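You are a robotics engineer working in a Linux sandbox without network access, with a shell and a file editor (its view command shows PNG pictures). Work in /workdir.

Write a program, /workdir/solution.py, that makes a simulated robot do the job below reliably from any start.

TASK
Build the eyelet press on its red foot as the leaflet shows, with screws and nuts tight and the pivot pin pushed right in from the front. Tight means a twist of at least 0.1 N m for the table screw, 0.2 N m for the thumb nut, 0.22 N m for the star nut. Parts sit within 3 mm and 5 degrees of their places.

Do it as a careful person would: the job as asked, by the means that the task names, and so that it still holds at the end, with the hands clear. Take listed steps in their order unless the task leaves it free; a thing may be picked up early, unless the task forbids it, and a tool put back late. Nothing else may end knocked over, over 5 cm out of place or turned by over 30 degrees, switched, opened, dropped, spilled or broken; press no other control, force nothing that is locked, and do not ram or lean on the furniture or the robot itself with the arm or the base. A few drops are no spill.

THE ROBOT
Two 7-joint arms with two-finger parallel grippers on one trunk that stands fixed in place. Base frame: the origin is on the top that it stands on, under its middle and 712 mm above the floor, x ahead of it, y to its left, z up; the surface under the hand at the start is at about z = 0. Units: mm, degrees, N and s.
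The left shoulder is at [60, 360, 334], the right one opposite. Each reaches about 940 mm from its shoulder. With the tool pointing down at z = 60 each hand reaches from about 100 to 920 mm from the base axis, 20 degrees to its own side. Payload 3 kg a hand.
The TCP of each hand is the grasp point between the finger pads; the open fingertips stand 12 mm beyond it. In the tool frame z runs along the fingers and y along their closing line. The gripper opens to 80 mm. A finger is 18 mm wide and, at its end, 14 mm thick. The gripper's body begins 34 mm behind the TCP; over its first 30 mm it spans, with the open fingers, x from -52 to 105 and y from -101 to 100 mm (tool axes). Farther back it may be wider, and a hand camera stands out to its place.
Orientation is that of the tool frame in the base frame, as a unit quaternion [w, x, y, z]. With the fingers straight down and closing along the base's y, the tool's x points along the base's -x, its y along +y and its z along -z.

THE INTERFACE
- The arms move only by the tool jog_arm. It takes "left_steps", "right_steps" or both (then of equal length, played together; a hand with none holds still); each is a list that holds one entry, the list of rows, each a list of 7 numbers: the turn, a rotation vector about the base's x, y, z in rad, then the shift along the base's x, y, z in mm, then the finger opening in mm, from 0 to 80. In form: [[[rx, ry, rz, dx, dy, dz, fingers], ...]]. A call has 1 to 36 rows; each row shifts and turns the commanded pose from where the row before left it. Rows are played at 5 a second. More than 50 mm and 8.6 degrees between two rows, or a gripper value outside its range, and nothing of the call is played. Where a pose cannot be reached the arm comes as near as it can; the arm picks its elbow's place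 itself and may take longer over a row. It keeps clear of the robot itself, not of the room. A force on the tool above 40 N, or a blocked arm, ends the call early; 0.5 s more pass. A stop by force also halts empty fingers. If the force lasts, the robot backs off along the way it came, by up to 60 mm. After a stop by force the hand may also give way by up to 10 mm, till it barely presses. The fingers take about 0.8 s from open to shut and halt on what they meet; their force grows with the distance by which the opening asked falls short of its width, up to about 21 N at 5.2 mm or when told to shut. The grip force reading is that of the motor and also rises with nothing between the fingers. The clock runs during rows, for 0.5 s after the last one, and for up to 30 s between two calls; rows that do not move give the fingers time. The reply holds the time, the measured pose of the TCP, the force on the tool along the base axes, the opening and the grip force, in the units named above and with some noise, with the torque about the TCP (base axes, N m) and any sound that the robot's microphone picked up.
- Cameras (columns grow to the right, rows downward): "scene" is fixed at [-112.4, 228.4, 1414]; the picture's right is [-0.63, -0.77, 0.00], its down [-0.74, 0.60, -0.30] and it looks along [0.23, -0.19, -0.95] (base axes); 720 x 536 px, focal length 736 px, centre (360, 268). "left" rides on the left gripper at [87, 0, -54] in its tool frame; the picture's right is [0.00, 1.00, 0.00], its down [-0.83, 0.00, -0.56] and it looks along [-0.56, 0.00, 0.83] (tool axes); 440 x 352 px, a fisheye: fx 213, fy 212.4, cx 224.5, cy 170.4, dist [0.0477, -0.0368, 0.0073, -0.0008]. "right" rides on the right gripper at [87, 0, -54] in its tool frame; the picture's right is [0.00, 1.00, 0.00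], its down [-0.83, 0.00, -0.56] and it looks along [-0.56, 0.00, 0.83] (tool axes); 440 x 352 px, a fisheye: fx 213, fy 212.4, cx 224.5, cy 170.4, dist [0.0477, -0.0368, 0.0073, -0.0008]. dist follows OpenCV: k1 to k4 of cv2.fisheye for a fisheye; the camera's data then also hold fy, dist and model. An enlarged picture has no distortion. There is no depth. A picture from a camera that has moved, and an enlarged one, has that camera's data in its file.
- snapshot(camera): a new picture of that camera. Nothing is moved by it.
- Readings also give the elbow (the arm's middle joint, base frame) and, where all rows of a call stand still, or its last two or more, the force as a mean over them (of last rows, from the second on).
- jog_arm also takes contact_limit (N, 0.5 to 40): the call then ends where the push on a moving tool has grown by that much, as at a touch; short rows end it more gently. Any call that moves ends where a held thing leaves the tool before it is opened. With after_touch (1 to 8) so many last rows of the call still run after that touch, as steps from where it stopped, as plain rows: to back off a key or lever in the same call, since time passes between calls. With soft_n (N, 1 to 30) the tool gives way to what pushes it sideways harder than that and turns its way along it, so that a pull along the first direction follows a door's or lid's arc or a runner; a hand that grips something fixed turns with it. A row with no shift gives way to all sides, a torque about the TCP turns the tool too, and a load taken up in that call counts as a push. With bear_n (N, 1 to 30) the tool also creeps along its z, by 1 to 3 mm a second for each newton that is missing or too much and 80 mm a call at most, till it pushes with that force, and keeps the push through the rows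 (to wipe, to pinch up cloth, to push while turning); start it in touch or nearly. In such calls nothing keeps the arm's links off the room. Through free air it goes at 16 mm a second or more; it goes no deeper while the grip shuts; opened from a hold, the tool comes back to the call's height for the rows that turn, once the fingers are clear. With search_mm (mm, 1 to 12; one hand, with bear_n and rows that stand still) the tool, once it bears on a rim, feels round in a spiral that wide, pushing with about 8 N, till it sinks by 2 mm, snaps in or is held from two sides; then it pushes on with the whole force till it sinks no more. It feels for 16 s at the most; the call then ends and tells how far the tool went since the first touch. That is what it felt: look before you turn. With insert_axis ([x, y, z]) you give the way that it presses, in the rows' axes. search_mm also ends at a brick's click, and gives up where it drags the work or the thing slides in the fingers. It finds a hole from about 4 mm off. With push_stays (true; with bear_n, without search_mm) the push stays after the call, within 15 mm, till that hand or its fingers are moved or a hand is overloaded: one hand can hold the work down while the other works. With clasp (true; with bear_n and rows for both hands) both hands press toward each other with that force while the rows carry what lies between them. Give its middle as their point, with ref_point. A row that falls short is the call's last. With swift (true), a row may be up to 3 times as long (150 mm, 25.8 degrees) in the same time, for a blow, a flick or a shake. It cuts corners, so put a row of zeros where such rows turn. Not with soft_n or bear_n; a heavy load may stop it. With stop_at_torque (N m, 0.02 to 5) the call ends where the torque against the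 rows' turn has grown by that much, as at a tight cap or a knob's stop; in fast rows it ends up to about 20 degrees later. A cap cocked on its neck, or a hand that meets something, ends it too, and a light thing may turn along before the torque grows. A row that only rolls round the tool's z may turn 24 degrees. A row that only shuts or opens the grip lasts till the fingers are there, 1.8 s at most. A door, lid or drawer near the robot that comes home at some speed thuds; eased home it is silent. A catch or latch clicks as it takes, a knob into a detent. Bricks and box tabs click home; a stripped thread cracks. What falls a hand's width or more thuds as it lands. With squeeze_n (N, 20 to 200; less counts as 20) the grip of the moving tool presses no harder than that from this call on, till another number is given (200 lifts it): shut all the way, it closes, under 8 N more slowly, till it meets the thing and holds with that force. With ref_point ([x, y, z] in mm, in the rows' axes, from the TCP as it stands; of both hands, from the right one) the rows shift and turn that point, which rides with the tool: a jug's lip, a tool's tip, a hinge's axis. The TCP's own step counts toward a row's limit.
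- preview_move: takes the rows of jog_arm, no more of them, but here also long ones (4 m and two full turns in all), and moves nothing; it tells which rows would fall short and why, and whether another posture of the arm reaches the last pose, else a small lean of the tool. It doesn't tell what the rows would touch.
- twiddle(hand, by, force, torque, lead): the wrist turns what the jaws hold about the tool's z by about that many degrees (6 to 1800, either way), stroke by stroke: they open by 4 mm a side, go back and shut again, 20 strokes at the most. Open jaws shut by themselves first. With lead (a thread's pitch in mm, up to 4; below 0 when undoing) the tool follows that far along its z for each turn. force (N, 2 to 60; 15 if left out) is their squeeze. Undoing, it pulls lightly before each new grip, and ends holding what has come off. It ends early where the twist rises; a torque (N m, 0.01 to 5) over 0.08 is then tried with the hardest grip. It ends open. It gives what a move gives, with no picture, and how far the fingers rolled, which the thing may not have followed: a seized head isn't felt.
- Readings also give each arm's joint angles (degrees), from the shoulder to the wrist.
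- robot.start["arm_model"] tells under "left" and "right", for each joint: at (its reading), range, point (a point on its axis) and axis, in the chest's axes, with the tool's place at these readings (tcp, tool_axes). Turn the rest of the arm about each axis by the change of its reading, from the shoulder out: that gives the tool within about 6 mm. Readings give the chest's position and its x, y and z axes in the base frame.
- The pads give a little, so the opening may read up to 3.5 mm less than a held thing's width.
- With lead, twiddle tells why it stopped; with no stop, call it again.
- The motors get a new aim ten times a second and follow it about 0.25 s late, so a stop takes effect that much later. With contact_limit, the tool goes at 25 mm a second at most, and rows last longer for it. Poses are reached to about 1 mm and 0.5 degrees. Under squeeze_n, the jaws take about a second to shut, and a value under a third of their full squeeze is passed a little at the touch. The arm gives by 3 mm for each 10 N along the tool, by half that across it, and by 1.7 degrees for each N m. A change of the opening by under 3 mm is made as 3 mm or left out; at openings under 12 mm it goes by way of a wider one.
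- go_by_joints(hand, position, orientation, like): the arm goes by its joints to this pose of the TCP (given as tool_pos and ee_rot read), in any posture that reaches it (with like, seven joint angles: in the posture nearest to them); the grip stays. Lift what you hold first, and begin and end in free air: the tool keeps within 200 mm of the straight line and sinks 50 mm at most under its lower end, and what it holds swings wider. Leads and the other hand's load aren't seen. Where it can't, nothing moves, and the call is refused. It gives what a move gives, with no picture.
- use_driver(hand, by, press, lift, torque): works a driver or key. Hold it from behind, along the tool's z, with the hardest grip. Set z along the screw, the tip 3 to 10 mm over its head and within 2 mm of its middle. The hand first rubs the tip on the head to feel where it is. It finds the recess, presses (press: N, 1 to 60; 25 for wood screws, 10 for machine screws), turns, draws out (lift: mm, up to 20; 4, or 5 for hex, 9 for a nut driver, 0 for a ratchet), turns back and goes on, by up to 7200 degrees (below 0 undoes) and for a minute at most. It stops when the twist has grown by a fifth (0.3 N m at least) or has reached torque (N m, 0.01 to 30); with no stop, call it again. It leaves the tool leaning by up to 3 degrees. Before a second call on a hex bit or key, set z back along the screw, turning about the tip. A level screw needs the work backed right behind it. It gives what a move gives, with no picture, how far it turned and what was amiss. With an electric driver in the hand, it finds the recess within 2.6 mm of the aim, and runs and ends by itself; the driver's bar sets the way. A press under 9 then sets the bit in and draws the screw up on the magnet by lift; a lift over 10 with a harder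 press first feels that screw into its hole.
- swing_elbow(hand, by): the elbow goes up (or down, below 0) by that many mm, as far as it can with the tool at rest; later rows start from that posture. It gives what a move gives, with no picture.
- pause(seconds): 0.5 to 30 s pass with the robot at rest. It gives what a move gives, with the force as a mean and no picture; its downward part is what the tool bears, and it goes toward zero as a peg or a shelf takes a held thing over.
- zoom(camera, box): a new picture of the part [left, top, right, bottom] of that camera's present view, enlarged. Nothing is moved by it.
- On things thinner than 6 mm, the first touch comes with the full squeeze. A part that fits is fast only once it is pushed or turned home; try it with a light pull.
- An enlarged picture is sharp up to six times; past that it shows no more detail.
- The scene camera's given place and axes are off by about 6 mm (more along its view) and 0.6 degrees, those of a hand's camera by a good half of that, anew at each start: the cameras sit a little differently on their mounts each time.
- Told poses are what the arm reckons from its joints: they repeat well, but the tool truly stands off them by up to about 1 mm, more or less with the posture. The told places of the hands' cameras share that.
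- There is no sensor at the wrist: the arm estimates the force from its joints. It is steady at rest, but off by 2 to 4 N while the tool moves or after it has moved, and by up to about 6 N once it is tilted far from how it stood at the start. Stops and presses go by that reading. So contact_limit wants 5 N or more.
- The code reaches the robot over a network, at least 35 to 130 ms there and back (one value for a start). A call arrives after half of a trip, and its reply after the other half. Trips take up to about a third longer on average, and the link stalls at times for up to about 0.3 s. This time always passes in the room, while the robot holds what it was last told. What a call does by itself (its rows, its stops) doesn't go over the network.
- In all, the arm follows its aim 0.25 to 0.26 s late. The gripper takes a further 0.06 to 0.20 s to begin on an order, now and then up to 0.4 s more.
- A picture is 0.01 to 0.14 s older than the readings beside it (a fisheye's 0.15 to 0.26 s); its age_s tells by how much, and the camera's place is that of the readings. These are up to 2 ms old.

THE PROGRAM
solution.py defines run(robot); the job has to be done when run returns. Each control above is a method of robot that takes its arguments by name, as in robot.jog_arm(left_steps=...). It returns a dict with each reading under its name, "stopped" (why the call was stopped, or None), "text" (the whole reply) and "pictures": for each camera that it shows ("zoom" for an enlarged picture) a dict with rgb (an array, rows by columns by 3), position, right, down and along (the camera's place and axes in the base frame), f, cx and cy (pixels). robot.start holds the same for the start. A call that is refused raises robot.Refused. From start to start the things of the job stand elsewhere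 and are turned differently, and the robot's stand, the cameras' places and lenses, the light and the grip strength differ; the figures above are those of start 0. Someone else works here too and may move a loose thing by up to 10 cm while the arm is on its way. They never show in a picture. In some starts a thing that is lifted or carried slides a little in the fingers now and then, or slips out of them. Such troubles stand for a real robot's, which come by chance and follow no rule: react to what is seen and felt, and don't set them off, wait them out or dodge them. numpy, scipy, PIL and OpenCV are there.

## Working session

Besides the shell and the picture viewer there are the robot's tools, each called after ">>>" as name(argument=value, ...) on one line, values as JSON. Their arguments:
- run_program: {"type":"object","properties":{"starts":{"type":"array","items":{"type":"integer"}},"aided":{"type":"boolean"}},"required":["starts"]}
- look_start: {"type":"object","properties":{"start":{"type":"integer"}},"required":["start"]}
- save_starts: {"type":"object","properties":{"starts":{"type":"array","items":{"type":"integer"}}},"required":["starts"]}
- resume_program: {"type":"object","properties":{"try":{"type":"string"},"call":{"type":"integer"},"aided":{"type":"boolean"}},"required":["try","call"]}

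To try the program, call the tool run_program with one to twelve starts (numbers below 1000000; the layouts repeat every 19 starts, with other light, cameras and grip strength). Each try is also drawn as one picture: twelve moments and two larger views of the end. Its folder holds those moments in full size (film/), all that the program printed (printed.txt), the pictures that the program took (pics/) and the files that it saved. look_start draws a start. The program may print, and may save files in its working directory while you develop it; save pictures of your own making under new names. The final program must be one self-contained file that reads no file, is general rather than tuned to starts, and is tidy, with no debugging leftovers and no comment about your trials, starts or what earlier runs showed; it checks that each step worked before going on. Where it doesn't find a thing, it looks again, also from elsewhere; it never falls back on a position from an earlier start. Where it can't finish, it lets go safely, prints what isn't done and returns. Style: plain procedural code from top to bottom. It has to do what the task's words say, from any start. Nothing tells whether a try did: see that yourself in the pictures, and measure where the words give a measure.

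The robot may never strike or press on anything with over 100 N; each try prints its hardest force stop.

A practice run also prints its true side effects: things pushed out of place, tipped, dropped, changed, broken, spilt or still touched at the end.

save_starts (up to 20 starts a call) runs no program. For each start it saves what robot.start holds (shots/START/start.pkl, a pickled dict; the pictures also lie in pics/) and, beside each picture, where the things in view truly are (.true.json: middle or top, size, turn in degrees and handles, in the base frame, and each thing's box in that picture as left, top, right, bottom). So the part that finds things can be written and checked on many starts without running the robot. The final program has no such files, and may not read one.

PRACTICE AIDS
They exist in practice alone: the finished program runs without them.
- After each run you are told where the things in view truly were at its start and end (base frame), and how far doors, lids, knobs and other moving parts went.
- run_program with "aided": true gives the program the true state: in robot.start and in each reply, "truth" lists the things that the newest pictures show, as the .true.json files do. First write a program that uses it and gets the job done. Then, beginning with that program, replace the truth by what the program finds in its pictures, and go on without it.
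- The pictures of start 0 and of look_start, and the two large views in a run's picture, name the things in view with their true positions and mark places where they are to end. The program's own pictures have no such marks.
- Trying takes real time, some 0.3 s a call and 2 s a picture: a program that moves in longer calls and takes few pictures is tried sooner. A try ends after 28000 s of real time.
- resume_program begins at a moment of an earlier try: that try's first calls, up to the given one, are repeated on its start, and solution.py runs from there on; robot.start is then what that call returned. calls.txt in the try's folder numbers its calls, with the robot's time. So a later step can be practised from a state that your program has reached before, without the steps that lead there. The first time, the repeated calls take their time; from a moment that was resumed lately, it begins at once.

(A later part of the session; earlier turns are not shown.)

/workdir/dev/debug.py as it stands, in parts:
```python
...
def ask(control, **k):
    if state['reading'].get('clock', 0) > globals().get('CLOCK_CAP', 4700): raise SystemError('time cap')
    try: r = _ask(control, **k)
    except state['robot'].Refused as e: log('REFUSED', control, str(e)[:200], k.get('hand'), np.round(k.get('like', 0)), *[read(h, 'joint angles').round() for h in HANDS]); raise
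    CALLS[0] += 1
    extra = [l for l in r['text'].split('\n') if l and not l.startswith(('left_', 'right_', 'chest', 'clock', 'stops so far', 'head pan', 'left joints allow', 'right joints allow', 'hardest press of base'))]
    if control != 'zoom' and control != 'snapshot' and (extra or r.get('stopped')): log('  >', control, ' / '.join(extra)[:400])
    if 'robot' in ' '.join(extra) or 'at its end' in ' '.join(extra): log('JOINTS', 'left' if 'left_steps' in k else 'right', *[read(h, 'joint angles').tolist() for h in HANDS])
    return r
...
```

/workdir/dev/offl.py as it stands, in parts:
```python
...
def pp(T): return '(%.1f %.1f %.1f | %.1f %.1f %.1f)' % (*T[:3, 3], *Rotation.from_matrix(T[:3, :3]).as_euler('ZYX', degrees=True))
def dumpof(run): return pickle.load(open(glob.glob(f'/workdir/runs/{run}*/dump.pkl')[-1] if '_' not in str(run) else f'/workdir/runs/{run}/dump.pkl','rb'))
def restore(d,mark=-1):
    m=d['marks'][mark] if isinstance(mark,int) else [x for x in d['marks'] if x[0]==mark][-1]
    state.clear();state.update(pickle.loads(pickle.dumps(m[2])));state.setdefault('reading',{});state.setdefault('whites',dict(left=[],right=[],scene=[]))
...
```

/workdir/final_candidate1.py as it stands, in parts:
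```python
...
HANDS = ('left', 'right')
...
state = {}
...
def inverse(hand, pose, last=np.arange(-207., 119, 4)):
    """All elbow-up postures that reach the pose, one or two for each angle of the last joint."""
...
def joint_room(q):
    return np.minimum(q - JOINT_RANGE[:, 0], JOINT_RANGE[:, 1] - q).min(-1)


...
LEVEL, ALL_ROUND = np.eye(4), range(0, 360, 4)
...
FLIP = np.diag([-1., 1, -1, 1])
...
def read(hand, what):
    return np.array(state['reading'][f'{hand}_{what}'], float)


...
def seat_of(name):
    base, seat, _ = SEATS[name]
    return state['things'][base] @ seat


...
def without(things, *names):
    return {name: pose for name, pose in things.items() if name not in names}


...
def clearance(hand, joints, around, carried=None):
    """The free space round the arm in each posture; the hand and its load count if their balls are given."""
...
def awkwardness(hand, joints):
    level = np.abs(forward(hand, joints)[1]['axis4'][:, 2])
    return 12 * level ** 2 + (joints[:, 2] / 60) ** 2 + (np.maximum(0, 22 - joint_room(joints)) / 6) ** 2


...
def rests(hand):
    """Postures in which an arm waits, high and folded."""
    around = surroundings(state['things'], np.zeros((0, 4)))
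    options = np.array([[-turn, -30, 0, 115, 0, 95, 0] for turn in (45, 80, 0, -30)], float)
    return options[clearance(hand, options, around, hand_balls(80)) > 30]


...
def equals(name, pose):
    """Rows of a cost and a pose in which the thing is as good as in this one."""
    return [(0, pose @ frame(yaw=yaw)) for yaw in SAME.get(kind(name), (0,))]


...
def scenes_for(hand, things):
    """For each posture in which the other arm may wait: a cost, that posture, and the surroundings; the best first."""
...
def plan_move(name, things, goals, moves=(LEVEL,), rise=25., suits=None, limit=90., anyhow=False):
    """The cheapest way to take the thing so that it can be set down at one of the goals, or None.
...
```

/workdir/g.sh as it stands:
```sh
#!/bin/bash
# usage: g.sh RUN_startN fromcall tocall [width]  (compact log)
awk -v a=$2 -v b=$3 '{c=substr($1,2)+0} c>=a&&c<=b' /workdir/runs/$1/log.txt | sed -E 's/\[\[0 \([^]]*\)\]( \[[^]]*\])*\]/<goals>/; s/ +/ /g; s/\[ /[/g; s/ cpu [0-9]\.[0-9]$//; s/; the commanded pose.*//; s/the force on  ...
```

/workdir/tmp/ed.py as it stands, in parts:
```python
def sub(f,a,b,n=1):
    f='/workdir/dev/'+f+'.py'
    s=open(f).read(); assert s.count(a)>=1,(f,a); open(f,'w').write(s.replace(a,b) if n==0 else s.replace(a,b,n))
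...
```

```bash
cd /workdir && ./g.sh 065_start121 990 1015 200 | tail -12; echo ...; ./g.sh 065_start121 1560 1700 260 | grep -v "fit " | head -40; echo; ./g.sh 065_start116 140 175 260 | grep -v "fit \|found"
```

```text
[990 1171s] stroke 120 -0.02
[991 1173s] height 0.3 0.4
[994 1178s] stroke 115 0.03
[996 1180s] fit screw2 [481] hold d [0.01 -0.02 -0.99] [0. 0 0.] score 0.29 sight 0.22
[996 1180s] height 0 -0.9
[1000 1188s] MARK run_down screw2
[1000 1188s] <left tilt 0 cost 3 0 wait -45 at (334.0 -6.7 41.0 | -110.0 0 0.0) top [334. -7. 166.]> 120
[1005 1205s] fit foot [484, 485] d [-0.7 0.07 0 ] [0. 0 -0.05] score 0.40 sight 0.14
[1012 1216s] > jog_arm stopped in row 12 (left hand): contact
[1012 1216s] TROUBLE run_down screw1 the fingers met something at the screw1
...
[1563 1923s] found guide (460.9 155.8 -0.4 | -171.7 0 0.0) 0.61 0.41 0.22 0.22 0.19 0.19
[1563 1923s] EXAMINE guide [462.34 154.6 8.69] views 702 704 0.55 (461.0 155.8 0 | -171.7 0 0) 0.55 (460.9 155.8 0 | -171.7 0 0.0)
[1563 1923s] RESULT guide ('(461.0 155.8 0 | -171.7 0 0.0)', array([461.1 , 156.11, 9. ]))
[1563 1923s] plan_move guide <goals> 26.50  36 -> <left tilt -15 cost 16 25 wait -45 at (461.0 155.8 15.7 | -171.7 -15.0 0) top [277. -28. 145.]> cpu 20.8
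[1589 2005s] take guide <left tilt -15 cost 16 25 wait -45 at (461.0 155.8 15.7 | -171.7 -15.0 0) top [277. -28. 145.]> -> None
[1589 2005s] MARK held guide
[1594 2015s] bring left <goals> 26.50 -> <left tilt -15 cost 4 0 wait -45 at (333.9 -94.1 35.4 | -90.0 -15.0 0) top [334. -94. 162.]>
[1604 2024s] aim left guide (0.0 0 0 | 0 0.0 0) [0 0 -1.] -> (333.8 -93.0 35.4 | 89.8 15.0 -180.0)
[1605 2028s] > jog_arm stopped in row 15 (left hand): contact
[1605 2028s] push_home left guide (333.8 -93.0 35.4 | 89.8 15.0 -180.0) [0 0 -1.] -> True
[1605 2028s] left -0.4574887311450979
[1610 2037s] MARK mount guide
[1610 2037s] plan_move thumb <32> {limit=36 anyhow=False} -> <left tilt -30 cost 6 18 wait -45 at (109.3 -228.5 21.9 | -105.0 -30.0 0) top [109. -151. 163.]>
[1610 2037s] plan_move thumb <24> [(0.0 0 4.5 | 0 0.0 0)] 20.50  36 -> <right tilt 0 cost 1 8 wait -45 at (320.0 120.0 18.5 | 105.0 0 0.0) top [320. 120. 164.]> cpu 15.7
[1629 2092s] take thumb <left tilt -30 cost 6 18 wait -45 at (109.3 -228.5 21.9 | -105.0 -30.0 0) top [109. -151. 163.]> -> None
[1629 2092s] REFUSED go_by_joints it found no way there; nothing moved left [42. 12. 17. 133. -79. 9. 13.] [62. 19. 10. 125. -129. -18. 98.] [-43. -30. -1. 115. 0 95. 1.]
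[1630 2094s] REFUSED go_by_joints it found no way there; nothing moved left [35. 8. 19. 132. -74. 12. 9.] [51. 14. 12. 124. -122. -13. 92.] [-43. -30. -1. 115. 0 95. 1.]
[1630 2094s] REFUSED go_by_joints it found no way there; nothing moved left [35. 3. 19. 131. -64. 16. -11.] [51. 14. 12. 124. -122. -13. 92.] [-43. -30. -1. 115. 0 95. 1.]
[1631 2096s] REFUSED go_by_joints it found no way there; nothing moved left [45. 9. 5. 129. -81. 2. 46.] [70. 11. -6. 120. -132. -19. 107.] [-43. -30. -1. 115. 0 95. 1.]
[1631 2096s] REFUSED go_by_joints it found no way there; nothing moved left [40. -4. 2. 136. -79. 20. -12.] [70. 11. -6. 120. -132. -19. 107.] [-43. -30. -1. 115. 0 95. 1.]
[1631 2096s] REFUSED go_by_joints it found no way there; nothing moved left [56. 8. 2. 127. -93. -1. 38.] [70. 11. -6. 120. -132. -19. 107.] [-43. -30. -1. 115. 0 95. 1.]
[1632 2098s] REFUSED go_by_joints it found no way there; nothing moved left [59. 5. -12. 125. -92. 11. 37.] [87. 10. -24. 116. -136. -23. 113.] [-43. -30. -1. 115. 0 95. 1.]
[1632 2098s] REFUSED go_by_joints it found no way there; nothing moved left [61. 2. -4. 127. -88. 9. 19.] [87. 10. -24. 116. -136. -23. 113.] [-43. -30. -1. 115. 0 95. 1.]
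[1632 2098s] REFUSED go_by_joints it found no way there; nothing moved left [60. 7. -10. 127. -84. 7. 31.] [87. 10. -24. 116. -136. -23. 113.] [-43. -30. -1. 115. 0 95. 1.]
[1633 2101s] REFUSED go_by_joints it found no way there; nothing moved left [64. -3. -12. 130. -71. -5. 4.] [103. 10. -40. 113. -139. -28. 118.] [-43. -30. -1. 115. 0 95. 1.]
[1633 2101s] bring left <65> RAISED Blocked('the robot finds no way for the left arm')
[1633 2101s] set_down left <65> RAISED Blocked('the robot finds no way for the left arm')
[1633 2101s] TROUBLE mount thumb the robot finds no way for the left arm
[1633 2101s] TROUBLE mount thumb the thumb cannot be put in as it is held
[1633 2101s] REFUSED go_by_joints it found no way there; nothing moved left [83. -2. -33. 128. -84. -14. 17.] [103. 10. -40. 113. -139. -28. 118.] [-43. -30. -1. 115. 0 95. 1.]
[1633 2101s] REFUSED go_by_joints it found no way there; nothing moved left [89. 6. -35. 125. -102. -10. 29.] [103. 10. -40. 113. -139. -28. 118.] [-43. -30. -1. 115. 0 95. 1.]
[1633 2101s] REFUSED go_by_joints it found no way there; nothing moved left [89. 2. -31. 136. -97. 9. 47.] [103. 10. -40. 113. -139. -28. 118.] [-43. -30. -1. 115. 0 95. 1.]
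[1634 2105s] REFUSED go_by_joints it found no way there; nothing moved left [99. 6. -45. 124. -89. -17. 46.] [118. 10. -57. 111. -139. -32. 120.] [-43. -30. -1. 115. 0 95. 1.]
[1634 2105s] REFUSED go_by_joints it found no way there; nothing moved left [102. 11. -52. 122. -100. -7. 59.] [118. 10. -57. 111. -139. -32. 120.] [-43. -30. -1. 115. 0 95. 1.]
[1635 2107s] REFUSED go_by_joints it found no way there; nothing moved left [84. -4. -28. 138. -42. 21. -27.] [110. -3. -50. 125. -112. -13. 93.] [-43. -30. -1. 115. 0 95. 1.]
[1636 2109s] REFUSED go_by_joints it found no way there; nothing moved left [49. -7. 15. 125. -85. -1. 40.] [39. -2. 22. 117. -135. -18. 120.] [-43. -30. -1. 115. 0 95. 1.]
[1636 2109s] REFUSED go_by_joints it found no way there; nothing moved left [47. -4. 15. 126. -76. 10. -14.] [39. -2. 22. 117. -135. -18. 120.] [-43. -30. -1. 115. 0 95. 1.]
[1636 2109s] REFUSED go_by_joints it found no way there; nothing moved left [44. -5. 15. 126. -90. -5. 50.] [39. -2. 22. 117. -135. -18. 120.] [-43. -30. -1. 115. 0 95. 1.]
[1637 2111s] REFUSED go_by_joints it found no way there; nothing moved left [22. -16. 38. 128. -65. 7. 12.] [-6. -8. 63. 114. -129. -25. 118.] [-43. -30. -1. 115. 0 95. 1.]
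[1637 2111s] bring left <64> RAISED Blocked('the robot finds no way for the left arm')

[162 183s] > jog_arm the left forearm leant on something, up to 8 N
[162 183s] take table <left tilt 0 cost 29 32 wait -45 at (30.5 170.9 13.5 | 75.1 0 0) top [290. 171. 142.]> -> None
[162 183s] MARK held table
[163 185s] > go_by_joints the left forearm leant on something, up to 19 N
[169 195s] SLID table (-0.1 -0.2 2.5 | -0.1 0.2 0)
[170 200s] bring left <goals> 25.00 -> <left tilt 0 cost 3 0 wait -45 at (333.7 15.9 33.6 | -90.0 0.4 0) top [334. 16. 159.]>
```

```bash
cd /workdir && cat tmp/refused.py; python tmp/refused.py 065_start121 | head -40; ./g.sh 065_start121 1637 1700 200 | grep -v "fit " | cut -c1-170 | sed 's/REFUSED go_by_joints it found no way there; nothing moved/REF/' | tail -32
```

```text
exec(open('dev/offl.py').read())
import re
def cyl(b):
    x,y,z,r=np.moveaxis(b,-1,0)
    return np.hypot(np.maximum(0,np.hypot(x-60,abs(y)-360)-90),np.maximum(0,abs(z-92)-48))-12-r
def near(A,C):
    G=np.linalg.norm(A[:,None,:3]-C[:,:3],axis=2)-A[:,3:]-C[:,3];i,j=np.unravel_index(G.argmin(),G.shape);return '%.0f(%d,%d)'%(G.min(),i,j)
def show(h,q,o):
    P,B=arm_balls(h,q);P=P[0];B=B[0];O=robot_balls(OTHER[h],o,hand_balls(80));H=carry_balls(P[None],hand_balls(52))[0]
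    print('    ',q.round(),pp(P@FLIP),'berth %.0f'%berth_gap(P,50),'linkcyl %.0f'%cyl(B[3:]).min(),'mast',near(np.r_[B,H],STAND[:-10]),'other',near(np.r_[B,H],O),'self',near(np.r_[B[14:],H],B[:6]))
for run in sys.argv[1:]:
  for l in open(f'runs/{run}/log.txt'):
    m=re.search(r'(REFUSED).*moved (\w+) \[(.*?)\] \[(.*?)\] \[(.*?)\]',l)
    if m:
        h=m[2];g,a,b=[np.array(x.split(),float) for x in m.groups()[2:]];q=dict(left=a,right=b);print(l[:12],h)
        for w in np.linspace(q[h],g,4): show(h,w,q[OTHER[h]])
    m=re.search(r'(JOINTS) (\w+) (\[.*?\]) (\[.*?\])',l)
    if m: q=dict(left=np.array(eval(m[3])),right=np.array(eval(m[4])));print('MET',end='');show(m[2],q[m[2]],q[OTHER[m[2]]])
[1629 2092s] left
     [  62.   19.   10.  125. -129.  -18.   98.] (100.3 -152.5 161.0 | -106.1 -29.9 -0.4) berth 100 linkcyl 183 mast 54(25,3) other 77(36,2) self 251(0,4)
     [  55.   17.   12.  128. -112.   -9.   70.] (157.3 -180.6 178.3 | -115.9 -31.2 15.8) berth 90 linkcyl 185 mast 98(25,2) other 56(36,2) self 235(0,4)
     [ 49.  14.  15. 130. -96.   0.  41.] (229.6 -183.8 190.5 | -122.0 -23.0 28.4) berth 114 linkcyl 186 mast 146(25,2) other 69(36,2) self 214(0,0)
     [ 42.  12.  17. 133. -79.   9.  13.] (303.1 -158.4 194.5 | -123.6 -9.5 32.8) berth 169 linkcyl 186 mast 190(25,30) other 119(36,2) self 195(0,0)
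[1630 2094s] left
     [  51.   14.   12.  124. -122.  -13.   92.] (205.3 -178.4 217.0 | -98.8 -36.9 8.5) berth 105 linkcyl 186 mast 143(25,4) other 64(36,2) self 250(0,4)
     [  46.   12.   14.  127. -106.   -5.   64.] (257.5 -187.7 232.5 | -109.6 -33.8 24.8) berth 116 linkcyl 186 mast 180(25,3) other 77(36,2) self 236(0,4)
     [ 40.  10.  17. 129. -90.   4.  37.] (315.9 -175.2 240.5 | -115.0 -23.2 34.9) berth 162 linkcyl 187 mast 206(0,6) other 113(36,2) self 214(0,0)
     [ 35.   8.  19. 132. -74.  12.   9.] (369.8 -141.2 239.2 | -116.7 -8.9 36.9) berth 212 linkcyl 187 mast 203(0,6) other 161(19,2) self 198(0,0)
[1630 2094s] left
     [  51.   14.   12.  124. -122.  -13.   92.] (205.3 -178.4 217.0 | -98.8 -36.9 8.5) berth 105 linkcyl 186 mast 143(25,4) other 64(36,2) self 250(0,4)
     [  46.   10.   14.  126. -103.   -3.   58.] (266.7 -195.7 253.4 | -114.1 -32.8 30.0) berth 114 linkcyl 187 mast 192(25,3) other 73(36,2) self 236(0,4)
     [ 40.   7.  17. 129. -83.   6.  23.] (334.8 -182.3 280.3 | -120.3 -18.0 41.2) berth 171 linkcyl 188 mast 206(0,6) other 116(36,2) self 216(0,0)
     [ 35.   3.  19. 131. -64.  16. -11.] (393.2 -141.5 293.6 | -122.7 -0.2 40.8) berth 223 linkcyl 188 mast 203(0,6) other 173(36,2) self 206(0,0)
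[1631 2096s] left
     [  70.   11.   -6.  120. -132.  -19.  107.] (198.9 -178.7 251.5 | -98.2 -37.3 7.7) berth 98 linkcyl 187 mast 144(25,5) other 56(36,2) self 265(3,5)
     [  62.   10.   -2.  123. -115.  -12.   87.] (250.3 -190.1 259.7 | -98.1 -40.2 15.4) berth 94 linkcyl 187 mast 186(25,4) other 59(24,2) self 250(0,4)
     [ 53.  10.   1. 126. -98.  -5.  66.] (315.8 -181.9 262.8 | -96.4 -38.5 23.0) berth 127 linkcyl 187 mast 210(7,24) other 86(24,2) self 236(0,4)
     [ 45.   9.   5. 129. -81.   2.  46.] (383.7 -150.5 256.9 | -92.1 -32.6 27.7) berth 189 linkcyl 187 mast 209(0,6) other 141(25,2) self 227(0,4)
[1631 2096s] left
     [  70.   11.   -6.  120. -132.  -19.  107.] (198.9 -178.7 251.5 | -98.2 -37.3 7.7) berth 98 linkcyl 187 mast 144(25,5) other 56(36,2) self 265(3,5)
     [  60.    6.   -3.  125. -114.   -6.   67.] (293.4 -175.7 283.8 | -116.8 -32.3 35.3) berth 141 linkcyl 188 mast 201(7,24) other 98(24,2) self 243(0,4)
     [ 50.   1.  -1. 131. -97.   7.  28.] (395.3 -125.0 305.7 | -120.3 -11.3 48.5) berth 244 linkcyl 188 mast 209(7,24) other 190(36,2) self 221(0,1)
     [ 40.  -4.   2. 136. -79.  20. -12.] (475.3 -29.5 310.7 | -118.3 14.3 45.7) berth 326 linkcyl 188 mast 206(0,6) other 270(17,2) self 196(0,1)
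[1631 2096s] left
     [  70.   11.   -6.  120. -132.  -19.  107.] (198.9 -178.7 251.5 | -98.2 -37.3 7.7) berth 98 linkcyl 187 mast 144(25,5) other 56(36,2) self 265(3,5)
     [  65.   10.   -3.  122. -119.  -13.   84.] (224.1 -194.6 262.3 | -109.2 -38.1 20.2) berth 96 linkcyl 187 mast 165(25,4) other 54(36,2) self 254(0,4)
     [  61.    9.   -1.  125. -106.   -7.   61.] (258.9 -200.8 270.7 | -117.7 -33.5 31.7) berth 108 linkcyl 187 mast 190(25,4) other 65(36,2) self 242(0,4)
     [ 56.   8.   2. 127. -93.  -1.  38.] (299.0 -195.2 274.1 | -122.1 -24.8 38.8) berth 140 linkcyl 187 mast 203(7,24) other 88(36,2) self 232(0,4)
[1632 2098s] left
     [  87.   10.  -24.  116. -136.  -23.  113.] (210.9 -184.0 286.3 | -98.8 -38.0 9.5) berth 94 linkcyl 187 mast 161(25,6) other 55(24,2) self 268(3,5)
     [  78.    8.  -20.  119. -121.  -12.   88.] (282.3 -196.7 302.1 | -107.8 -40.0 27.5) berth 106 linkcyl 187 mast 192(7,24) other 62(24,2) self 263(0,2)
     [  68.    7.  -16.  122. -107.   -0.   62.] (367.9 -179.5 313.8 | -110.7 -32.7 42.3) berth 170 linkcyl 188 mast 203(7,24) other 122(24,2) self 248(0,2)
     [ 59.   5. -12. 125. -92.  11.  37.] (451.4 -128.7 315.7 | -106.1 -19.2 48.9) berth 253 linkcyl 188 mast 212(7,24) other 205(25,2) self 238(0,4)
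[1632 2098s] left
     [  87.   10.  -24.  116. -136.  -23.  113.] (210.9 -184.0 286.3 | -98.8 -38.0 9.5) berth 94 linkcyl 187 mast 161(25,6) other 55(24,2) self 268(3,5)
     [  78.    7.  -17.  120. -120.  -12.   82.] (244.9 -207.1 308.4 | -116.4 -38.7 30.1) berth 91 linkcyl 187 mast 189(7,24) other 49(24,2) self 262(0,2)
     [  70.    5.  -11.  123. -104.   -2.   50.] (294.9 -208.5 326.6 | -125.8 -27.8 45.5) berth 121 linkcyl 188 mast 195(7,24) other 74(24,2) self 245(0,4)
     [ 61.   2.  -4. 127. -88.   9.  19.] (349.0 -185.1 333.5 | -126.8 -10.5 50.5) berth 177 linkcyl 188 mast 200(7,24) other 123(36,2) self 232(0,4)
[1641 2123s] JOINTS left [-11.3, -13.4, 64.3, 108.5, -125.1, -32.8, 118.2] [-43.2, -30.0, -1.1, 115.0, -0.5, 95.0, 0.8]
[1641 2123s] REF left [11. -11. 36. 120. -90. -3. 36.] [-11. -13. 64. 108. -125. -33. 118.] [-43. -30. -1. 115. 0 95
[1641 2123s] REF left [13. -12. 41. 118. -85. -3. 21.] [-11. -13. 64. 108. -125. -33. 118.] [-43. -30. -1. 115. 0 95
[1642 2126s] REF left [38. -5. 18. 129. -51. 27. -66.] [10. -12. 48. 116. -106. -13. 42.] [-43. -30. -1. 115. 0 95. 
[1643 2128s] REF left [24. -11. 20. 117. -52. 37. -70.] [-12. -20. 64. 109. -109. -24. 53.] [-43. -30. -1. 115. 0 95
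[1643 2128s] REF left [19. -12. 33. 122. -68. 7. -39.] [-12. -20. 64. 109. -109. -24. 53.] [-43. -30. -1. 115. 0 95.
[1643 2128s] REF left [26. -13. 21. 118. -58. 18. -46.] [-12. -20. 64. 109. -109. -24. 53.] [-43. -30. -1. 115. 0 95
[1644 2130s] REF left [6. -16. 45. 116. -81. -6. -23.] [-18. -22. 67. 102. -117. -29. 64.] [-43. -30. -1. 115. 0 95.
[1644 2130s] bring left <64> RAISED Blocked('the robot finds no way for the left arm')
[1644 2130s] set_down left <64> RAISED Blocked('the robot finds no way for the left arm')
[1644 2130s] TROUBLE mount thumb the robot finds no way for the left arm
[1644 2130s] TROUBLE mount thumb the thumb cannot be put in as it is held
[1644 2130s] REF left [21. -6. 40. 116. -64. 20. -64.] [-18. -22. 67. 102. -117. -29. 64.] [-43. -30. -1. 115. 0 95.
[1644 2130s] REF left [6. -13. 51. 110. -85. -1. -11.] [-18. -22. 67. 102. -117. -29. 64.] [-43. -30. -1. 115. 0 95.
[1644 2130s] REF left [4. -12. 46. 105. -85. 0 -13.] [-18. -22. 67. 102. -117. -29. 64.] [-43. -30. -1. 115. 0 95. 1
[1645 2134s] REF left [16. -9. 43. 112. -73. 12. -44.] [-22. -22. 71. 94. -125. -32. 74.] [-43. -30. -1. 115. 0 95. 
[1645 2134s] REF left [14. -2. 46. 107. -83. -1. -47.] [-22. -22. 71. 94. -125. -32. 74.] [-43. -30. -1. 115. 0 95. 
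[1645 2134s] REF left [8. -7. 48. 105. -84. 9. -32.] [-22. -22. 71. 94. -125. -32. 74.] [-43. -30. -1. 115. 0 95. 1.
[1646 2136s] REF left [-3. -2. 62. 94. -119. -8. 20.] [-26. -12. 85. 82. -157. -33. 100.] [-43. -30. -1. 115. 0 95. 
[1646 2136s] REF left [-8. 1. 62. 106. -105. 13. 5.] [-26. -12. 85. 82. -157. -33. 100.] [-43. -30. -1. 115. 0 95. 1
[1647 2139s] REF left [16. 4. 38. 104. -86. -13. -57.] [1. -4. 56. 94. -120. -22. 20.] [-43. -30. -1. 115. 0 95. 1.]
[1648 2141s] REF left [7. -9. 51. 109. -98. 8. -51.] [-35. -7. 89. 84. -128. -29. 32.] [-43. -30. -1. 115. 0 95. 1.]
[1648 2141s] bring left <64> RAISED Blocked('the robot finds no way for the left arm')
[1648 2141s] set_down left <64> RAISED Blocked('the robot finds no way for the left arm')
[1648 2141s] TROUBLE mount thumb the robot finds no way for the left arm
[1648 2141s] REF left [-4. -1. 64. 99. -90. 4. -42.] [-35. -7. 89. 84. -128. -29. 32.] [-43. -30. -1. 115. 0 95. 1.]
[1648 2141s] REF left [-5. -4. 63. 98. -79. 2. -49.] [-35. -7. 89. 84. -128. -29. 32.] [-43. -30. -1. 115. 0 95. 1.]
[1655 2161s] bring left <64> -> <left tilt -30 cost 49 0 wait -45 at (220.0 40.0 21.6 | 90.0 -30.0 0) top [220. -30. 168.]>
[1656 2164s] > jog_arm stopped in row 14 (left hand): contact
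[1661 2174s] set_down left <64> -> None
[1664 2183s] MARK end
[1664 2183s] real 2176 cpu 291Traceback (most recent call last):
  File "/workdir/tmp/refused.py", line 18, in <module>
    if m: q=dict(left=np.array(eval(m[3])),right=np.array(eval(m[4])));print('MET',end='');show(m[2],q[m[2]],q[OTHER[m[2]]])
                                                                                           ~~~~^^^^^^^^^^^^^^^^^^^^^^^^^^^^^
  File "/workdir/tmp/refused.py", line 10, in show
    print('    ',q.round(),pp(P@FLIP),'berth %.0f'%berth_gap(P,50),'linkcyl %.0f'%cyl(B[3:]).min(),'mast',near(np.r_[B,H],STAND[:-10]),'other',near(np.r_[B,H],O),'self',near(np.r_[B[14:],H],B[:6]))
    ~~~~~^^^^^^^^^^^^^^^^^^^^^^^^^^^^^^^^^^^^^^^^^^^^^^^^^^^^^^^^^^^^^^^^^^^^^^^^^^^^^^^^^^^^^^^^^^^^^^^^^^^^^^^^^^^^^^^^^^^^^^^^^^^^^^^^^^^^^^^^^^^^^^^^^^^^^^^^^^^^^^^^^^^^^^^^^^^^^^^^^^^^^^^^^^^^
BrokenPipeError: [Errno 32] Broken pipe
```

```bash
cd /workdir && cat tmp/ed.py; ./g.sh 065_start116 100 163 260 | grep -v "fit foot\|found [a-eg-z]" | tail -12; grep "found fan" runs/065_start116/log.txt | head -2; cat dev/watch.py; python - <<'E'
import re
s=open('/workdir/dev/debug.py').read()
s=s.replace("if 'robot' in ' '.join(extra) or 'at its end'","if 'leant' in ' '.join(extra) or 'robot' in ' '.join(extra) or 'at its end'")
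open('/workdir/dev/debug.py','w').write(s)
E
```

```text
def sub(f,a,b,n=1):
    f='/workdir/dev/'+f+'.py'
    s=open(f).read(); assert s.count(a)>=1,(f,a); open(f,'w').write(s.replace(a,b) if n==0 else s.replace(a,b,n))
def cut(f,a,b,new):
    p='/workdir/dev/'+f+'.py';s=open(p).read();i=s.index(a);j=s.index(b,i) if b else len(s);open(p,'w').write(s[:i]+new+s[j:])
[137 97s] MARK take_stock parts
[137 97s] plan_move table <goals> 25.00  36 -> <left tilt 0 cost 29 32 wait -45 at (30.5 170.9 13.5 | 75.1 0 0) top [290. 171. 142.]>
[147 143s] fit table [91] d [-0.07 -0.08 0 ] [0. 0 0.12] score 0.52 sight 1.00
[150 156s] fit table [92] d [0.95 0.15 0.01] [0. 0 0.03] score 0.69 sight 1.00
[159 168s] fit table [93] hold d [-0.46 0.02 -0.01] [0.01 -0.2 -0.1 ] score 0.69 sight 0.79
[162 183s] > jog_arm the left forearm leant on something, up to 8 N
[162 183s] take table <left tilt 0 cost 29 32 wait -45 at (30.5 170.9 13.5 | 75.1 0 0) top [290. 171. 142.]> -> None
[162 183s] MARK held table
[163 185s] > go_by_joints the left forearm leant on something, up to 19 N
[94 34s]    found fan (451.2 400.8 -0.0 | 10.8 0.0 -0.0) 0.49 0.37 0.33 0.13
_ask2 = ask
def ask(control, **k):
    r = _ask2(control, **k)
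    if control in ('jog_arm', 'go_by_joints'):
        for hand, (name, hold) in list(state['held'].items()):
            if k.get('hand') == hand or hand + '_steps' in k:
                _ask2('pause', seconds=.5)
                v = regard(hand, name, tool(hand) @ hold); QUIET[0] += 1
                p, s, _ = settle(name, tool(hand) @ hold, v, (5, .5, 6, .5, 5, .5), about=tool(hand)); QUIET[0] -= 1
                log('WATCH', control, hand, v[0]['n'], pp(inv(tool(hand)) @ p @ inv(hold)), '%.2f' % s, read(hand, 'width'), read(hand, 'grip_force'), pp(tool(hand) @ FLIP), read(hand, 'ft_force'))
    return r
```

```bash
cd /workdir && cat > tmp/t116.py <<'E'
exec(open('dev/offl.py').read())
d=dumpof('065_start116');restore(d,'take_stock parts')
def log(*a): print(*a)
for h in HANDS:
    state['reading'][h+'_joint angles']=rests(h)[0];state['reading'][h+'_width']=80
for n,p in state['things'].items(): print(n,pp(p))
plan=plan_move('table',state['things'],equals('table',seat_of('table')),(LEVEL,),25.,firm,36)
print(plan['joints'],pp(plan['top']@FLIP),[pp(c@FLIP) for c in plan['corners']],pp(plan['bend']@FLIP))
around=scenes_for('left',without(state['things'],'table'))[0][2]
for P in np.linspace(plan['top'],plan['bend'],5):
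    Q=inverse('left',P);c=clearance('left',Q,around)
    print(pp(P@FLIP))
    for q,g in list(zip(Q,c))[::3]: print('    ',q.round(),round(g))
E
python tmp/t116.py
```

```text
foot (333.8 15.2 -0.0 | -89.9 0.0 -0.0)
fan (450.2 401.3 -0.0 | 11.2 0.0 -0.0)
leaflet (444.5 -101.8 1.9 | 0.1 0.0 -0.0)
collar (201.3 181.3 0.0 | 0.1 -0.0 -0.0)
thumb (195.0 -198.7 0.0 | -0.1 -0.0 0.0)
anvil (235.9 -391.1 0.0 | 0.1 -0.0 -0.0)
table (30.5 170.9 0.0 | 75.1 -0.0 -0.0)
tube (245.0 242.9 0.0 | -5.4 0.0 0.0)
star (99.7 -213.7 0.0 | 10.7 -0.0 -0.0)
arm (302.7 178.1 0.0 | 1.3 -0.0 0.0)
driver (196.1 -21.8 9.9 | -69.2 4.2 -0.0)
guide (277.8 117.7 0.0 | 91.0 -0.0 -0.0)
lever (414.4 -435.2 10.2 | 34.9 -1.1 -1.4)
tray (342.1 -296.4 0.0 | -90.4 0.0 0.0)
spring (174.9 241.9 0.0 | -0.0 -0.0 0.0)
screw1 (394.5 -223.5 8.0 | -90.4 0.0 0.0)
screw2 (394.2 -266.7 8.0 | -90.4 0.0 0.0)
ram (393.6 -368.8 8.0 | -90.4 0.0 0.0)
pin (285.6 -365.8 20.0 | -90.4 0.0 0.0)
[  96.24   13.14  -63.69  143.81 -157.57  -32.28  -91.  ] (290.5 170.9 142.5 | 75.1 -0.0 -0.0) [] (30.5 170.9 38.5 | 75.1 -0.0 -0.0)
(290.5 170.9 142.5 | 75.1 -0.0 -0.0)
     [ -88.   38.  112.  170.  -58.   43. -207.] 37
     [ -77.   74.   96.  167.  -80.   76. -195.] 40
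     [ 164.   43. -108.  169.   62.   47.   73.] 38
     [  96.  -45.  -74.  169.  -64.   49. -203.] 39
     [-23. -67.  82. 167.  77.  70.  65.] 11
     [-12. -37.  67. 170.  56.  42.  77.] 36
     [  3. -26.  48. 172.  38.  32.  89.] 40
     [ 20. -22.  26. 174.  20.  27. 101.] 40
     [  92.   12.  -58.  143. -161.  -32.  -87.] 20
     [-19.  14.  65. 144. 157. -32. -39.] 40
     [ -88.  -12.  122.  143. -161.  -32.  -87.] 20
(225.5 170.9 116.5 | 75.1 -0.0 -0.0)
     [ 123.   24.  -88.  157. -130.  -32. -115.] 40
     [ 120.   17.  -83.  155. -141.  -28. -103.] 40
     [ 114.   13.  -74.  154. -151.  -26.  -91.] 40
     [ 104.    9.  -61.  152. -161.  -25.  -79.] 40
     [-13.  11.  69. 153. 156. -25. -27.] 40
     [-20.  15.  79. 154. 146. -27. -15.] 40
     [-24.  21.  86. 156. 135. -30.  -3.] 40
     [ -57.  -24.   92.  157. -130.  -32. -115.] 40
     [ -60.  -17.   97.  155. -141.  -28. -103.] 40
     [ -66.  -13.  106.  154. -151.  -26.  -91.] 40
     [ -76.   -9.  119.  152. -161.  -25.  -79.] 40
     [158. -17. -98. 155. 142. -28. -11.] 40
     [155. -23. -93. 157. 131. -31.   1.] 40
(160.5 170.9 90.5 | 75.1 -0.0 -0.0)
     [ 137.   31.  -91.  169. -109.  -33. -127.] 14
     [ 135.   21.  -89.  166. -121.  -25. -115.] 15
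     [ 131.   16.  -83.  164. -132.  -21. -103.] 17
     [ 125.   12.  -75.  162. -142.  -19.  -91.] 21
     [ 117.    9.  -64.  160. -152.  -18.  -79.] 27
     [ 105.    7.  -49.  159. -161.  -17.  -67.] 39
     [ 11.   8.  60. 159. 155. -18. -11.] 31
     [  1.  11.  72. 161. 146. -19.   1.] 22
     [ -5.  14.  81. 163. 136. -20.  13.] 18
     [ -9.  19.  87. 165. 125. -23.  25.] 15
     [-12.  26.  91. 168. 114. -29.  37.] 14
     [ -44.  -26.   89.  168. -113.  -29. -123.] 14
     [ -47.  -19.   93.  165. -125.  -23. -111.] 15
     [ -51.  -14.   99.  163. -136.  -20.  -99.] 18
     [ -57.  -11.  108.  161. -146.  -19.  -87.] 22
     [ -67.   -9.  120.  159. -155.  -18.  -75.] 31
     [-160.   -7. -131.  159.  162.  -17.  -19.] 40
(95.5 170.9 64.5 | 75.1 -0.0 -0.0)
     [ 139.   14.  -81.  173. -107.  -14. -119.] -11
     [ 131.   11.  -72.  171. -118.  -12. -107.] 12
     [ 123.   10.  -61.  168. -128.  -11.  -95.] 21
     [ 115.   10.  -51.  166. -137.  -11.  -83.] 29
     [ 107.    9.  -40.  164. -147.  -11.  -71.] 38
     [  99.    9.  -30.  163. -156.  -11.  -59.] 40
     [ 66.   9.  20. 162. 164. -11.  -3.] 40
     [ 59.   9.  31. 163. 155. -11.   9.] 40
     [ 51.   9.  41. 164. 146. -11.  21.] 37
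     [ 43.  10.  52. 166. 137. -11.  33.] 28
     [ 35.  10.  62. 168. 127. -11.  45.] 20
     [ 27.  11.  72. 171. 117. -12.  57.] 11
     [ 19.  14.  81. 174. 106. -15.  69.] 4
     [ -47.  -12.  105.  172. -114.  -13. -111.] 5
     [ -55.  -10.  115.  169. -125.  -12.  -99.] 18
     [ -63.  -10.  126.  167. -134.  -11.  -87.] 26
     [ -71.   -9.  136.  165. -144.  -11.  -75.] 35
     [ -78.   -9.  147.  163. -153.  -11.  -63.] 40
     [ -86.   -9.  158.  162. -161.  -11.  -51.] 40
     [-119.   -9. -153.  162.  158.  -11.    5.] 40
     [-126.   -9. -142.  164.  149.  -11.   17.] 40
     [-134.   -9. -132.  165.  140.  -11.   29.] 31
     [-142.  -10. -121.  168.  130.  -11.   41.] 23
     [-150.  -11. -111.  170.  120.  -12.   53.] 14
     [-158.  -13. -101.  173.  110.  -14.   65.] 7
(30.5 170.9 38.5 | 75.1 -0.0 -0.0)
     [  25.   13.   44.  174. -109.    9. -107.] -28
     [  62.   10.   11.  171. -116.    2.  -95.] -4
     [  82.   11.   -5.  168. -125.   -1.  -83.] 20
     [  91.   12.  -10.  166. -133.   -3.  -71.] 40
     [  95.   13.  -11.  164. -142.   -4.  -59.] 40
     [  97.   14.  -10.  162. -151.   -5.  -47.] 40
     [  98.   14.   -8.  161. -159.   -5.  -35.] 40
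     [100.  14.   7. 161. 161.  -5.  21.] 9
     [101.  14.  10. 162. 152.  -5.  33.] -8
     [103.  13.  11. 164. 143.  -4.  45.] -16
     [106.  12.  11. 166. 135.  -3.  57.] -12
     [114.  11.   6. 168. 126.  -2.  69.] 3
     [131.  10.  -8. 171. 118.   2.  81.] 24
     [-155.  -13. -136.  174. -109.    9. -107.] -28
     [-39. -10. 164. 171. 115.   3.  85.] 27
```

```bash
cd /workdir && cat tmp/plantest.py; grep -h "^\[.*take table" runs/*_start{2,21,59,97}/log.txt | cut -c1-200; grep -l leant runs/*/log.txt | while read f; do echo $f $(grep -c leant $f) $(grep -m1 leant $f); done
```

```text
exec(open('dev/offl.py').read())
import os
LAY=pickle.load(open('tmp/layouts.pkl','rb'))
colgap=berth_gap
def _x(T,op):
    local=(COLUMNS[:,:3]-T[:3,3])@T[:3,:3];local[:,1]=abs(local[:,1])
    return min((np.linalg.norm(np.maximum(np.maximum(lo-local,local-hi),0),axis=1)-COLUMNS[:,3]).min() for lo,hi in hand_boxes(op))
def desc(p):
    g=p['grip'];c=colgap(p['place']@g,p['width']+PLAY)
    return '%s%d:%.0f'%(p['hand'][0],round(np.degrees(np.arcsin(g[2,0]))),p.get('total',p['cost']))+('~' if abs((p['top']-p['bend'])[:2,3]).max()>1 else '')+('^' if p['corners'] else '')+(' col%.0f'%c if c<15 else '')
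def take(n,p):
    ev.append((n,'(%.0f %.0f) take '%tuple(th[n][:2,3])+desc(p),p.get('total',p['cost'])));state['homes'].setdefault(n,th[n]);forget(n);state['held'][p['hand']]=n,inv(p.get('centred',p['grip']));state['width'][p['hand']]=32 if 'centred' in p else p['width']
def set_down(h,goals):
    n,hold=state['held'][h];p=reach(h,n,goals,inv(hold),state['width'][h],scenes_for(h,th),spare=2)
    if not p: raise NoWay('no set down '+n)
    del state['held'][h];th[n]=p['place'];ev.append((n,'down (%.0f %.0f):%.0f'%(*p['place'][:2,3],p['cost']),p['cost']))
def slide(n,p):
    a=th[n][:2,3].copy();th[n]=frame(p['place'][:3,0]*p['length'])@th[n];ev.append((n,'(%.0f %.0f) SLIDE %s to (%.0f %.0f)'%(*a,desc(p),*th[n][:2,3]),99))
for arg in sys.argv[1:]:
    L,*only=arg.split(':');L=int(L)
    state.clear();state.update(things=dict(LAY[L]),held={},width={},homes={},trail={},placed=[],reading={h+'_joint angles':[-45,-30,0,115,0,95,0] for h in HANDS},failed=[],doubted=[]);th=state['things'];t=time.time();row=[]
    state['first seen']=dict(th)
    for act,n in STEPS[1:]:
        ev=[];t1=time.time()
        try:
            if only and n not in only and not(n=='screw1' and act is drive and 'driver' in only): pass
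            elif act is mount:
                base,seat,entry=SEATS[n];moves=MOVES.get(n,[LEVEL])
                fetch(n,equals(n,seat_of(n)),moves,25 if n=='pin' else max(25,entry+6)-moves[0][2,3],upright if n in NUTS else firm);state['held'].clear()
            elif act is clear_ground: act(n)
            elif act is drive and n=='screw1': fetch('driver',[],suits=leaves_rear_free)
            elif act is put_back: act(n)
        except Trouble as e: ev.append((n,'FAIL '+str(e),99));state['held'].clear()
        if act is mount: th[n]=seat_of(n);state['placed'].append(n)
        if len(ev)>1 or ev and (ev[0][2]>30 or 'col' in ev[0][1] or '^' in ev[0][1]): row.append(', '.join(a+' '+b for a,b,_ in ev)+(' [%.0fs]'%(time.time()-t1) if time.time()-t1>40 else ''))
    print(L,'%.0fs'%(time.time()-t),' | '.join(row),flush=True)
[155 166s] take table <right tilt 0 cost 14 31 wait -45 at (37.1 188.7 13.5 | 74.9 -0.0 -0.0) top [ 37. 189. 159.]>  -> None cpu 1.0
[153 252s] take table <left tilt 0 cost 31 35 wait -45 at (33.0 170.2 13.5 | 74.7 -0.0 -0.0) top [293. 170. 142.]> RAISED Blocked("the left hand was stopped: stopped in row 9 (left hand): the arm was 
runs/036_start54/log.txt 14 [2040 1635s] > jog_arm the left forearm leant on something, up to 18 N / stopped in row 17 (left hand): the arm was blocked; the commanded pose is now the measured one
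runs/036_start55/log.txt 3 [538 810s] > jog_arm the left forearm leant on something, up to 11 N / stopped in row 8 (left hand): the arm was blocked; the commanded pose is now the measured one
runs/038_start59/log.txt 4 [162 178s] > jog_arm the left forearm leant on something, up to 5 N
runs/041_start76/log.txt 1 [1546 2216s] > jog_arm the left wrist leant on something, up to 5 N
runs/042_start96/log.txt 5 [668 1136s] > jog_arm left hand out of reach, approached as far as the arm can: row 15 (row 15: joint 2, 7 at its end (1 is at the shoulder); short by 2.0 mm and 7.0 degrees) / the left forearm leant on something, up to 138 N / hardest press of base, trunk or arm so far: 43 N / stopped in row 15 (left hand): the arm was blocked (forearm on something outside); the commanded pose is now the measured one
runs/042_start99/log.txt 4 [685 1173s] > jog_arm left hand out of reach, approached as far as the arm can: row 15 (row 15: joint 2, 7 at its end (1 is at the shoulder); short by 1.0 mm and 4.0 degrees) / the left forearm leant on something, up to 119 N / hardest press of base, trunk or arm so far: 45 N / stopped in row 15 (left hand): the arm was blocked; the commanded pose is now the measured one
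runs/065_start116/log.txt 2 [162 183s] > jog_arm the left forearm leant on something, up to 8 Ngrep: runs/*_start21/log.txt: No such file or directory
```

```bash
cd /workdir && cp -r dev dev_old11 && python - <<'E'
exec(open('tmp/ed.py').read())
sub('plan',"""    return 12 * level ** 2 + (joints[:, 2] / 60) ** 2 + (np.maximum(0, 22 - joint_room(joints)) / 6) ** 2
""","""    cramped, bent_back = np.maximum(0, [22 - joint_room(joints), 15 - joints[:, 5]])
    return 12 * level ** 2 + (joints[:, 2] / 60) ** 2 + (cramped / 6) ** 2 + (bent_back / 7) ** 2
""")
s=open('tmp/plantest.py').read()
s=s.replace("+(' col%.0f'%c if c<15 else '')","+(' col%.0f'%c if c<15 else '')+(' colJ%s'%p['joints'].round() if p['joints'][5]<15 or joint_room(p['joints'])<12 else '')")
open('tmp/plantest.py','w').write(s)
E
(python tmp/plantest.py 2 7 16 0 1 3 4 5 6 8 > tmp/pt1.txt 2>&1 &) ; (python tmp/plantest.py 9 10 11 12 13 14 15 17 18 > tmp/pt2.txt 2>&1 &); cat dev/mod.py dev/fit.py | head -150
```

```text
def disc(width, x=0., y=0., sides=36):
    a = np.arange(sides) * 2 * np.pi / sides
    return np.c_[x + width / 2 * np.cos(a), y + width / 2 * np.sin(a)]


def oblong(length, width, x=0., y=0., corner=0., steps=5):
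    outline = []
    for k, (sx, sy) in enumerate([(1, 1), (-1, 1), (-1, -1), (1, -1)]):
        for a in (k + np.linspace(0, 1, steps if corner else 1)) * np.pi / 2:
            outline.append([x + sx * (length / 2 - corner) + corner * np.cos(a),
                            y + sy * (width / 2 - corner) + corner * np.sin(a)])
    return np.array(outline)


def prism(outline, low, high, use='tbs', at=np.eye(4), weight=1., taper=1.):
    """A piece of a model. Its edges in use: t(op), b(ottom), s(ides); h marks a hole's rim or a line."""
    ring = np.asarray(outline, float)
    return dict(lower=np.c_[ring, np.full(len(ring), low)], upper=np.c_[ring * taper, np.full(len(ring), high)],
                use=use, at=at, weight=weight)


def hole(outline, height, at=np.eye(4), weight=2.):
    return prism(outline, height, height, 'th', at, weight)


def lathed(at, *steps):
    """The pieces of a round thing, from its (place along the axis, width, edges in use up to there)."""
    return [prism(disc(a[1]), a[0], b[0], b[2], at, taper=b[1] / a[1]) for a, b in zip(steps, steps[1:])]


def between(a, b, gap):
    """Points from a to b, ends included, no farther apart than the gap."""
    return np.linspace(a, b, 1 + int(np.ceil(np.linalg.norm(b - a, axis=-1).max() / gap)))


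def edges_of(piece):
    """Rows of point, direction, the two faces' normals, whether only an outline shows, and length."""
    lower, upper, use = piece['lower'], piece['upper'], piece['use']
    side = np.roll(lower, -1, 0) - lower
    up = np.array([0, 0, 1.])
    out = unit(np.cross(side, upper - lower))
    gap = np.clip(np.linalg.norm(side, axis=1).sum() / 70, .8, 6)
    rows = []
    for i in range(len(lower)):
        following = (i + 1) % len(lower)
        for mark, a, b, one, two in (('t', upper[i], upper[following], up, up if 'h' in use else out[i]),
                                     ('b', lower[i], lower[following], -up, out[i]),
                                     ('s', lower[i], upper[i], out[i - 1], out[i])):
            length = np.linalg.norm(b - a)
            count = int(np.clip(length / gap, 1, 20 if mark == 's' else 60))
            for s in (np.arange(count) + .5) / count if mark in use else ():
                rows.append([*(a + s * (b - a)), *unit(b - a), *one, *two, mark == 's' and one @ two > .8, length / count])
    return np.array(rows).reshape(-1, 14)


def skin_of(piece, gap):
    """Points all over a piece's surface."""
    lower, upper = piece['lower'], piece['upper']
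    both = np.stack([lower, upper], 1)
    rims = np.concatenate([between(a, b, gap)[:-1] for a, b in zip(both, np.roll(both, -1, 0))])
    stations = [lower.mean(0), rims[:, 0], rims[:, 1], upper.mean(0)]
    points = np.concatenate([between(a, b, gap).reshape(-1, 3) for a, b in zip(stations, stations[1:])])
    points = np.r_[rims[:, 1], rims[:, 0], points]
    return carry(piece['at'], points[np.unique(np.round(points / (.7 * gap)), axis=0, return_index=True)[1]])


def ball_round(points):
    middle = (points.min(0) + points.max(0)) / 2
    return np.r_[middle, np.linalg.norm(points - middle, axis=1).max()]


def build(*pieces, gap=3.):
    """A model: its edges, the planes that bound each solid piece, and its skin. The first piece gives its colour."""
    rows, planes, skin = [], [], []
    for piece in pieces:
        edges, at = edges_of(piece), piece['at']
        rows.append(np.c_[carry(at, edges[:, :3]), (edges[:, 3:12].reshape(-1, 3) @ at[:3, :3].T).reshape(-1, 9),
                          edges[:, 12], edges[:, 13] * piece['weight']])
        if 'h' not in piece['use']:
            normals = np.r_[disc(2, sides=16) @ np.eye(2, 3), [[0, 0, 1], [0, 0, -1]]]
            low, high = ((piece[end] @ normals.T).max(0) for end in ('lower', 'upper'))
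            reach = np.r_[np.minimum(low, high)[:16] - .3, high[16] - .2, low[17] - .2]
            reach[:16] -= .007 * (reach[0] + reach[8]) * (len(piece['lower']) > 30)
            planes.append(np.c_[normals, -reach] @ inv(at))
            skin.append(skin_of(piece, gap))
    rows = np.concatenate(rows)
    return dict(points=rows[:, :3], along=rows[:, 3:6], face1=rows[:, 6:9], face2=rows[:, 9:12], smooth=rows[:, 12] > 0,
                weight=rows[:, 13], planes=np.array(planes), skin=np.concatenate(skin),
                patch=skin[0][::1 + len(skin[0]) // 150], balls=np.array([ball_round(part) for part in skin]))
def project(view, points):
    """Pixels of points that are given in the camera's frame."""
    return points[..., :2] / np.maximum(points[..., 2:], 1.) * view['f'] + view['centre']


def hidden(points, eye, planes):
    """Which points have a solid between them and the eye."""
    if not len(planes) or not len(points):
        return np.zeros(len(points), bool)
    start = planes[..., :3] @ points.T + planes[..., 3:]
    slope = (planes[..., :3] @ eye + planes[..., 3])[..., None] - start
    cut = -start / np.where(np.abs(slope) < 1e-9, 1e-9, slope)
    enter = np.where(slope <= -1e-9, cut, 0).max(1)
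    leave = np.where(slope > -1e-9, cut, 1).min(1)
    return (leave > enter).any(0)


def in_sight(model, view, to_camera, blockers=None):
    """Indices of the model's edge samples that the picture shows; blockers are planes in the camera's frame."""
    eye = inv(to_camera)[:3, 3]
    ray = unit(eye - model['points'])
    one, two = dot(ray, model['face1']), dot(ray, model['face2'])
    seen = np.where(model['smooth'], one * two < 0, np.maximum(one, two) > .05)
    points = carry(to_camera, model['points'])
    pixels = project(view, points)
    seen &= (points[:, 2] > 20) & (pixels > 4).all(1) & (pixels < view['size'] - 4).all(1)
    seen &= np.abs(dot(ray, model['along'])) < .985
    index = np.flatnonzero(seen)
    index = index[~hidden(model['points'][index], eye, model['planes'])]
    if blockers is not None:
        index = index[~hidden(points[index], np.zeros(3), blockers)]
    return index


def edge_profiles(model, view, to_camera, index, reach):
    """Pixels and normals of the samples, and the edge strength along each normal, a pixel a step."""
    pixels = project(view, carry(to_camera, model['points'][index]))
    ahead = project(view, carry(to_camera, model['points'][index] + .1 * model['along'][index]))
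    along = unit(ahead - pixels)
    normal = along[:, ::-1] * [1, -1]
    line = pixels[:, None] - .5 + np.arange(-reach - 2, reach + 3)[:, None] * normal[:, None]
    colours = sum(cv2.remap(view['tone'], (line + s * along[:, None]).astype(np.float32), None, cv2.INTER_LINEAR,
                            borderMode=cv2.BORDER_REPLICATE) for s in (-2, 0, 2)) / 3
    return pixels, normal, np.linalg.norm(colours[:, 2:] - colours[:, :-2], axis=2) / view['grain']


def nearest_edges(strength, reach):
    """For each profile, the offset and the sureness of its likeliest edge."""
    left, mid, right = strength[:, :-2], strength[:, 1:-1], strength[:, 2:]
    offsets = np.arange(-reach, reach + 1)
    sure = np.where((mid >= left) & (mid > right), mid * mid / (mid * mid + 30), 0)
    merit = sure * np.minimum(mid, 60) ** .3 / (1 + (1.5 * offsets / reach) ** 2)
    pick = np.arange(len(mid)), merit.argmax(1)
    shift = .5 * (left[pick] - right[pick]) / np.minimum(left[pick] - 2 * mid[pick] + right[pick], -1e-6)
    return offsets[pick[1]] + np.clip(shift, -.5, .5), sure[pick]


def rough_fit(model, views, placed, spread):
    """Of many unknowns drawn within the spread, those that lay most of the model on edges."""
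    best, samples = np.zeros(len(spread)), []
    steps = [placed(.1 * e) for e in np.eye(len(best))]
```

```bash
cd /workdir && grep -c "MARK search" runs/0[4-6]*/log.txt | grep -v ":0" | tr '\n' ' '; cat tmp/pt1.txt tmp/pt2.txt; free -m; du -sh runs
```

```text
runs/041_start66/log.txt:9 runs/041_start73/log.txt:11 runs/041_start76/log.txt:3 runs/041_start83/log.txt:8 runs/042_start100/log.txt:5 runs/042_start101/log.txt:2 runs/042_start103/log.txt:6 runs/042_start105/log.txt:1 runs/042_start107/log.txt:8 runs/042_start97/log.txt:3 runs/042_start99/log.txt:4 runs/057_start73/log.txt:3 runs/062_start108/log.txt:2 runs/062_start109/log.txt:6 runs/062_start112/log.txt:1 runs/062_start114/log.txt:1 runs/065_start115/log.txt:9 runs/065_start117/log.txt:9 runs/065_start119/log.txt:11 runs/065_start121/log.txt:3                total        used        free      shared  buff/cache   available
Mem:            3984         507        3106          13         665        3476
Swap:              0           0           0
16G	runs
```

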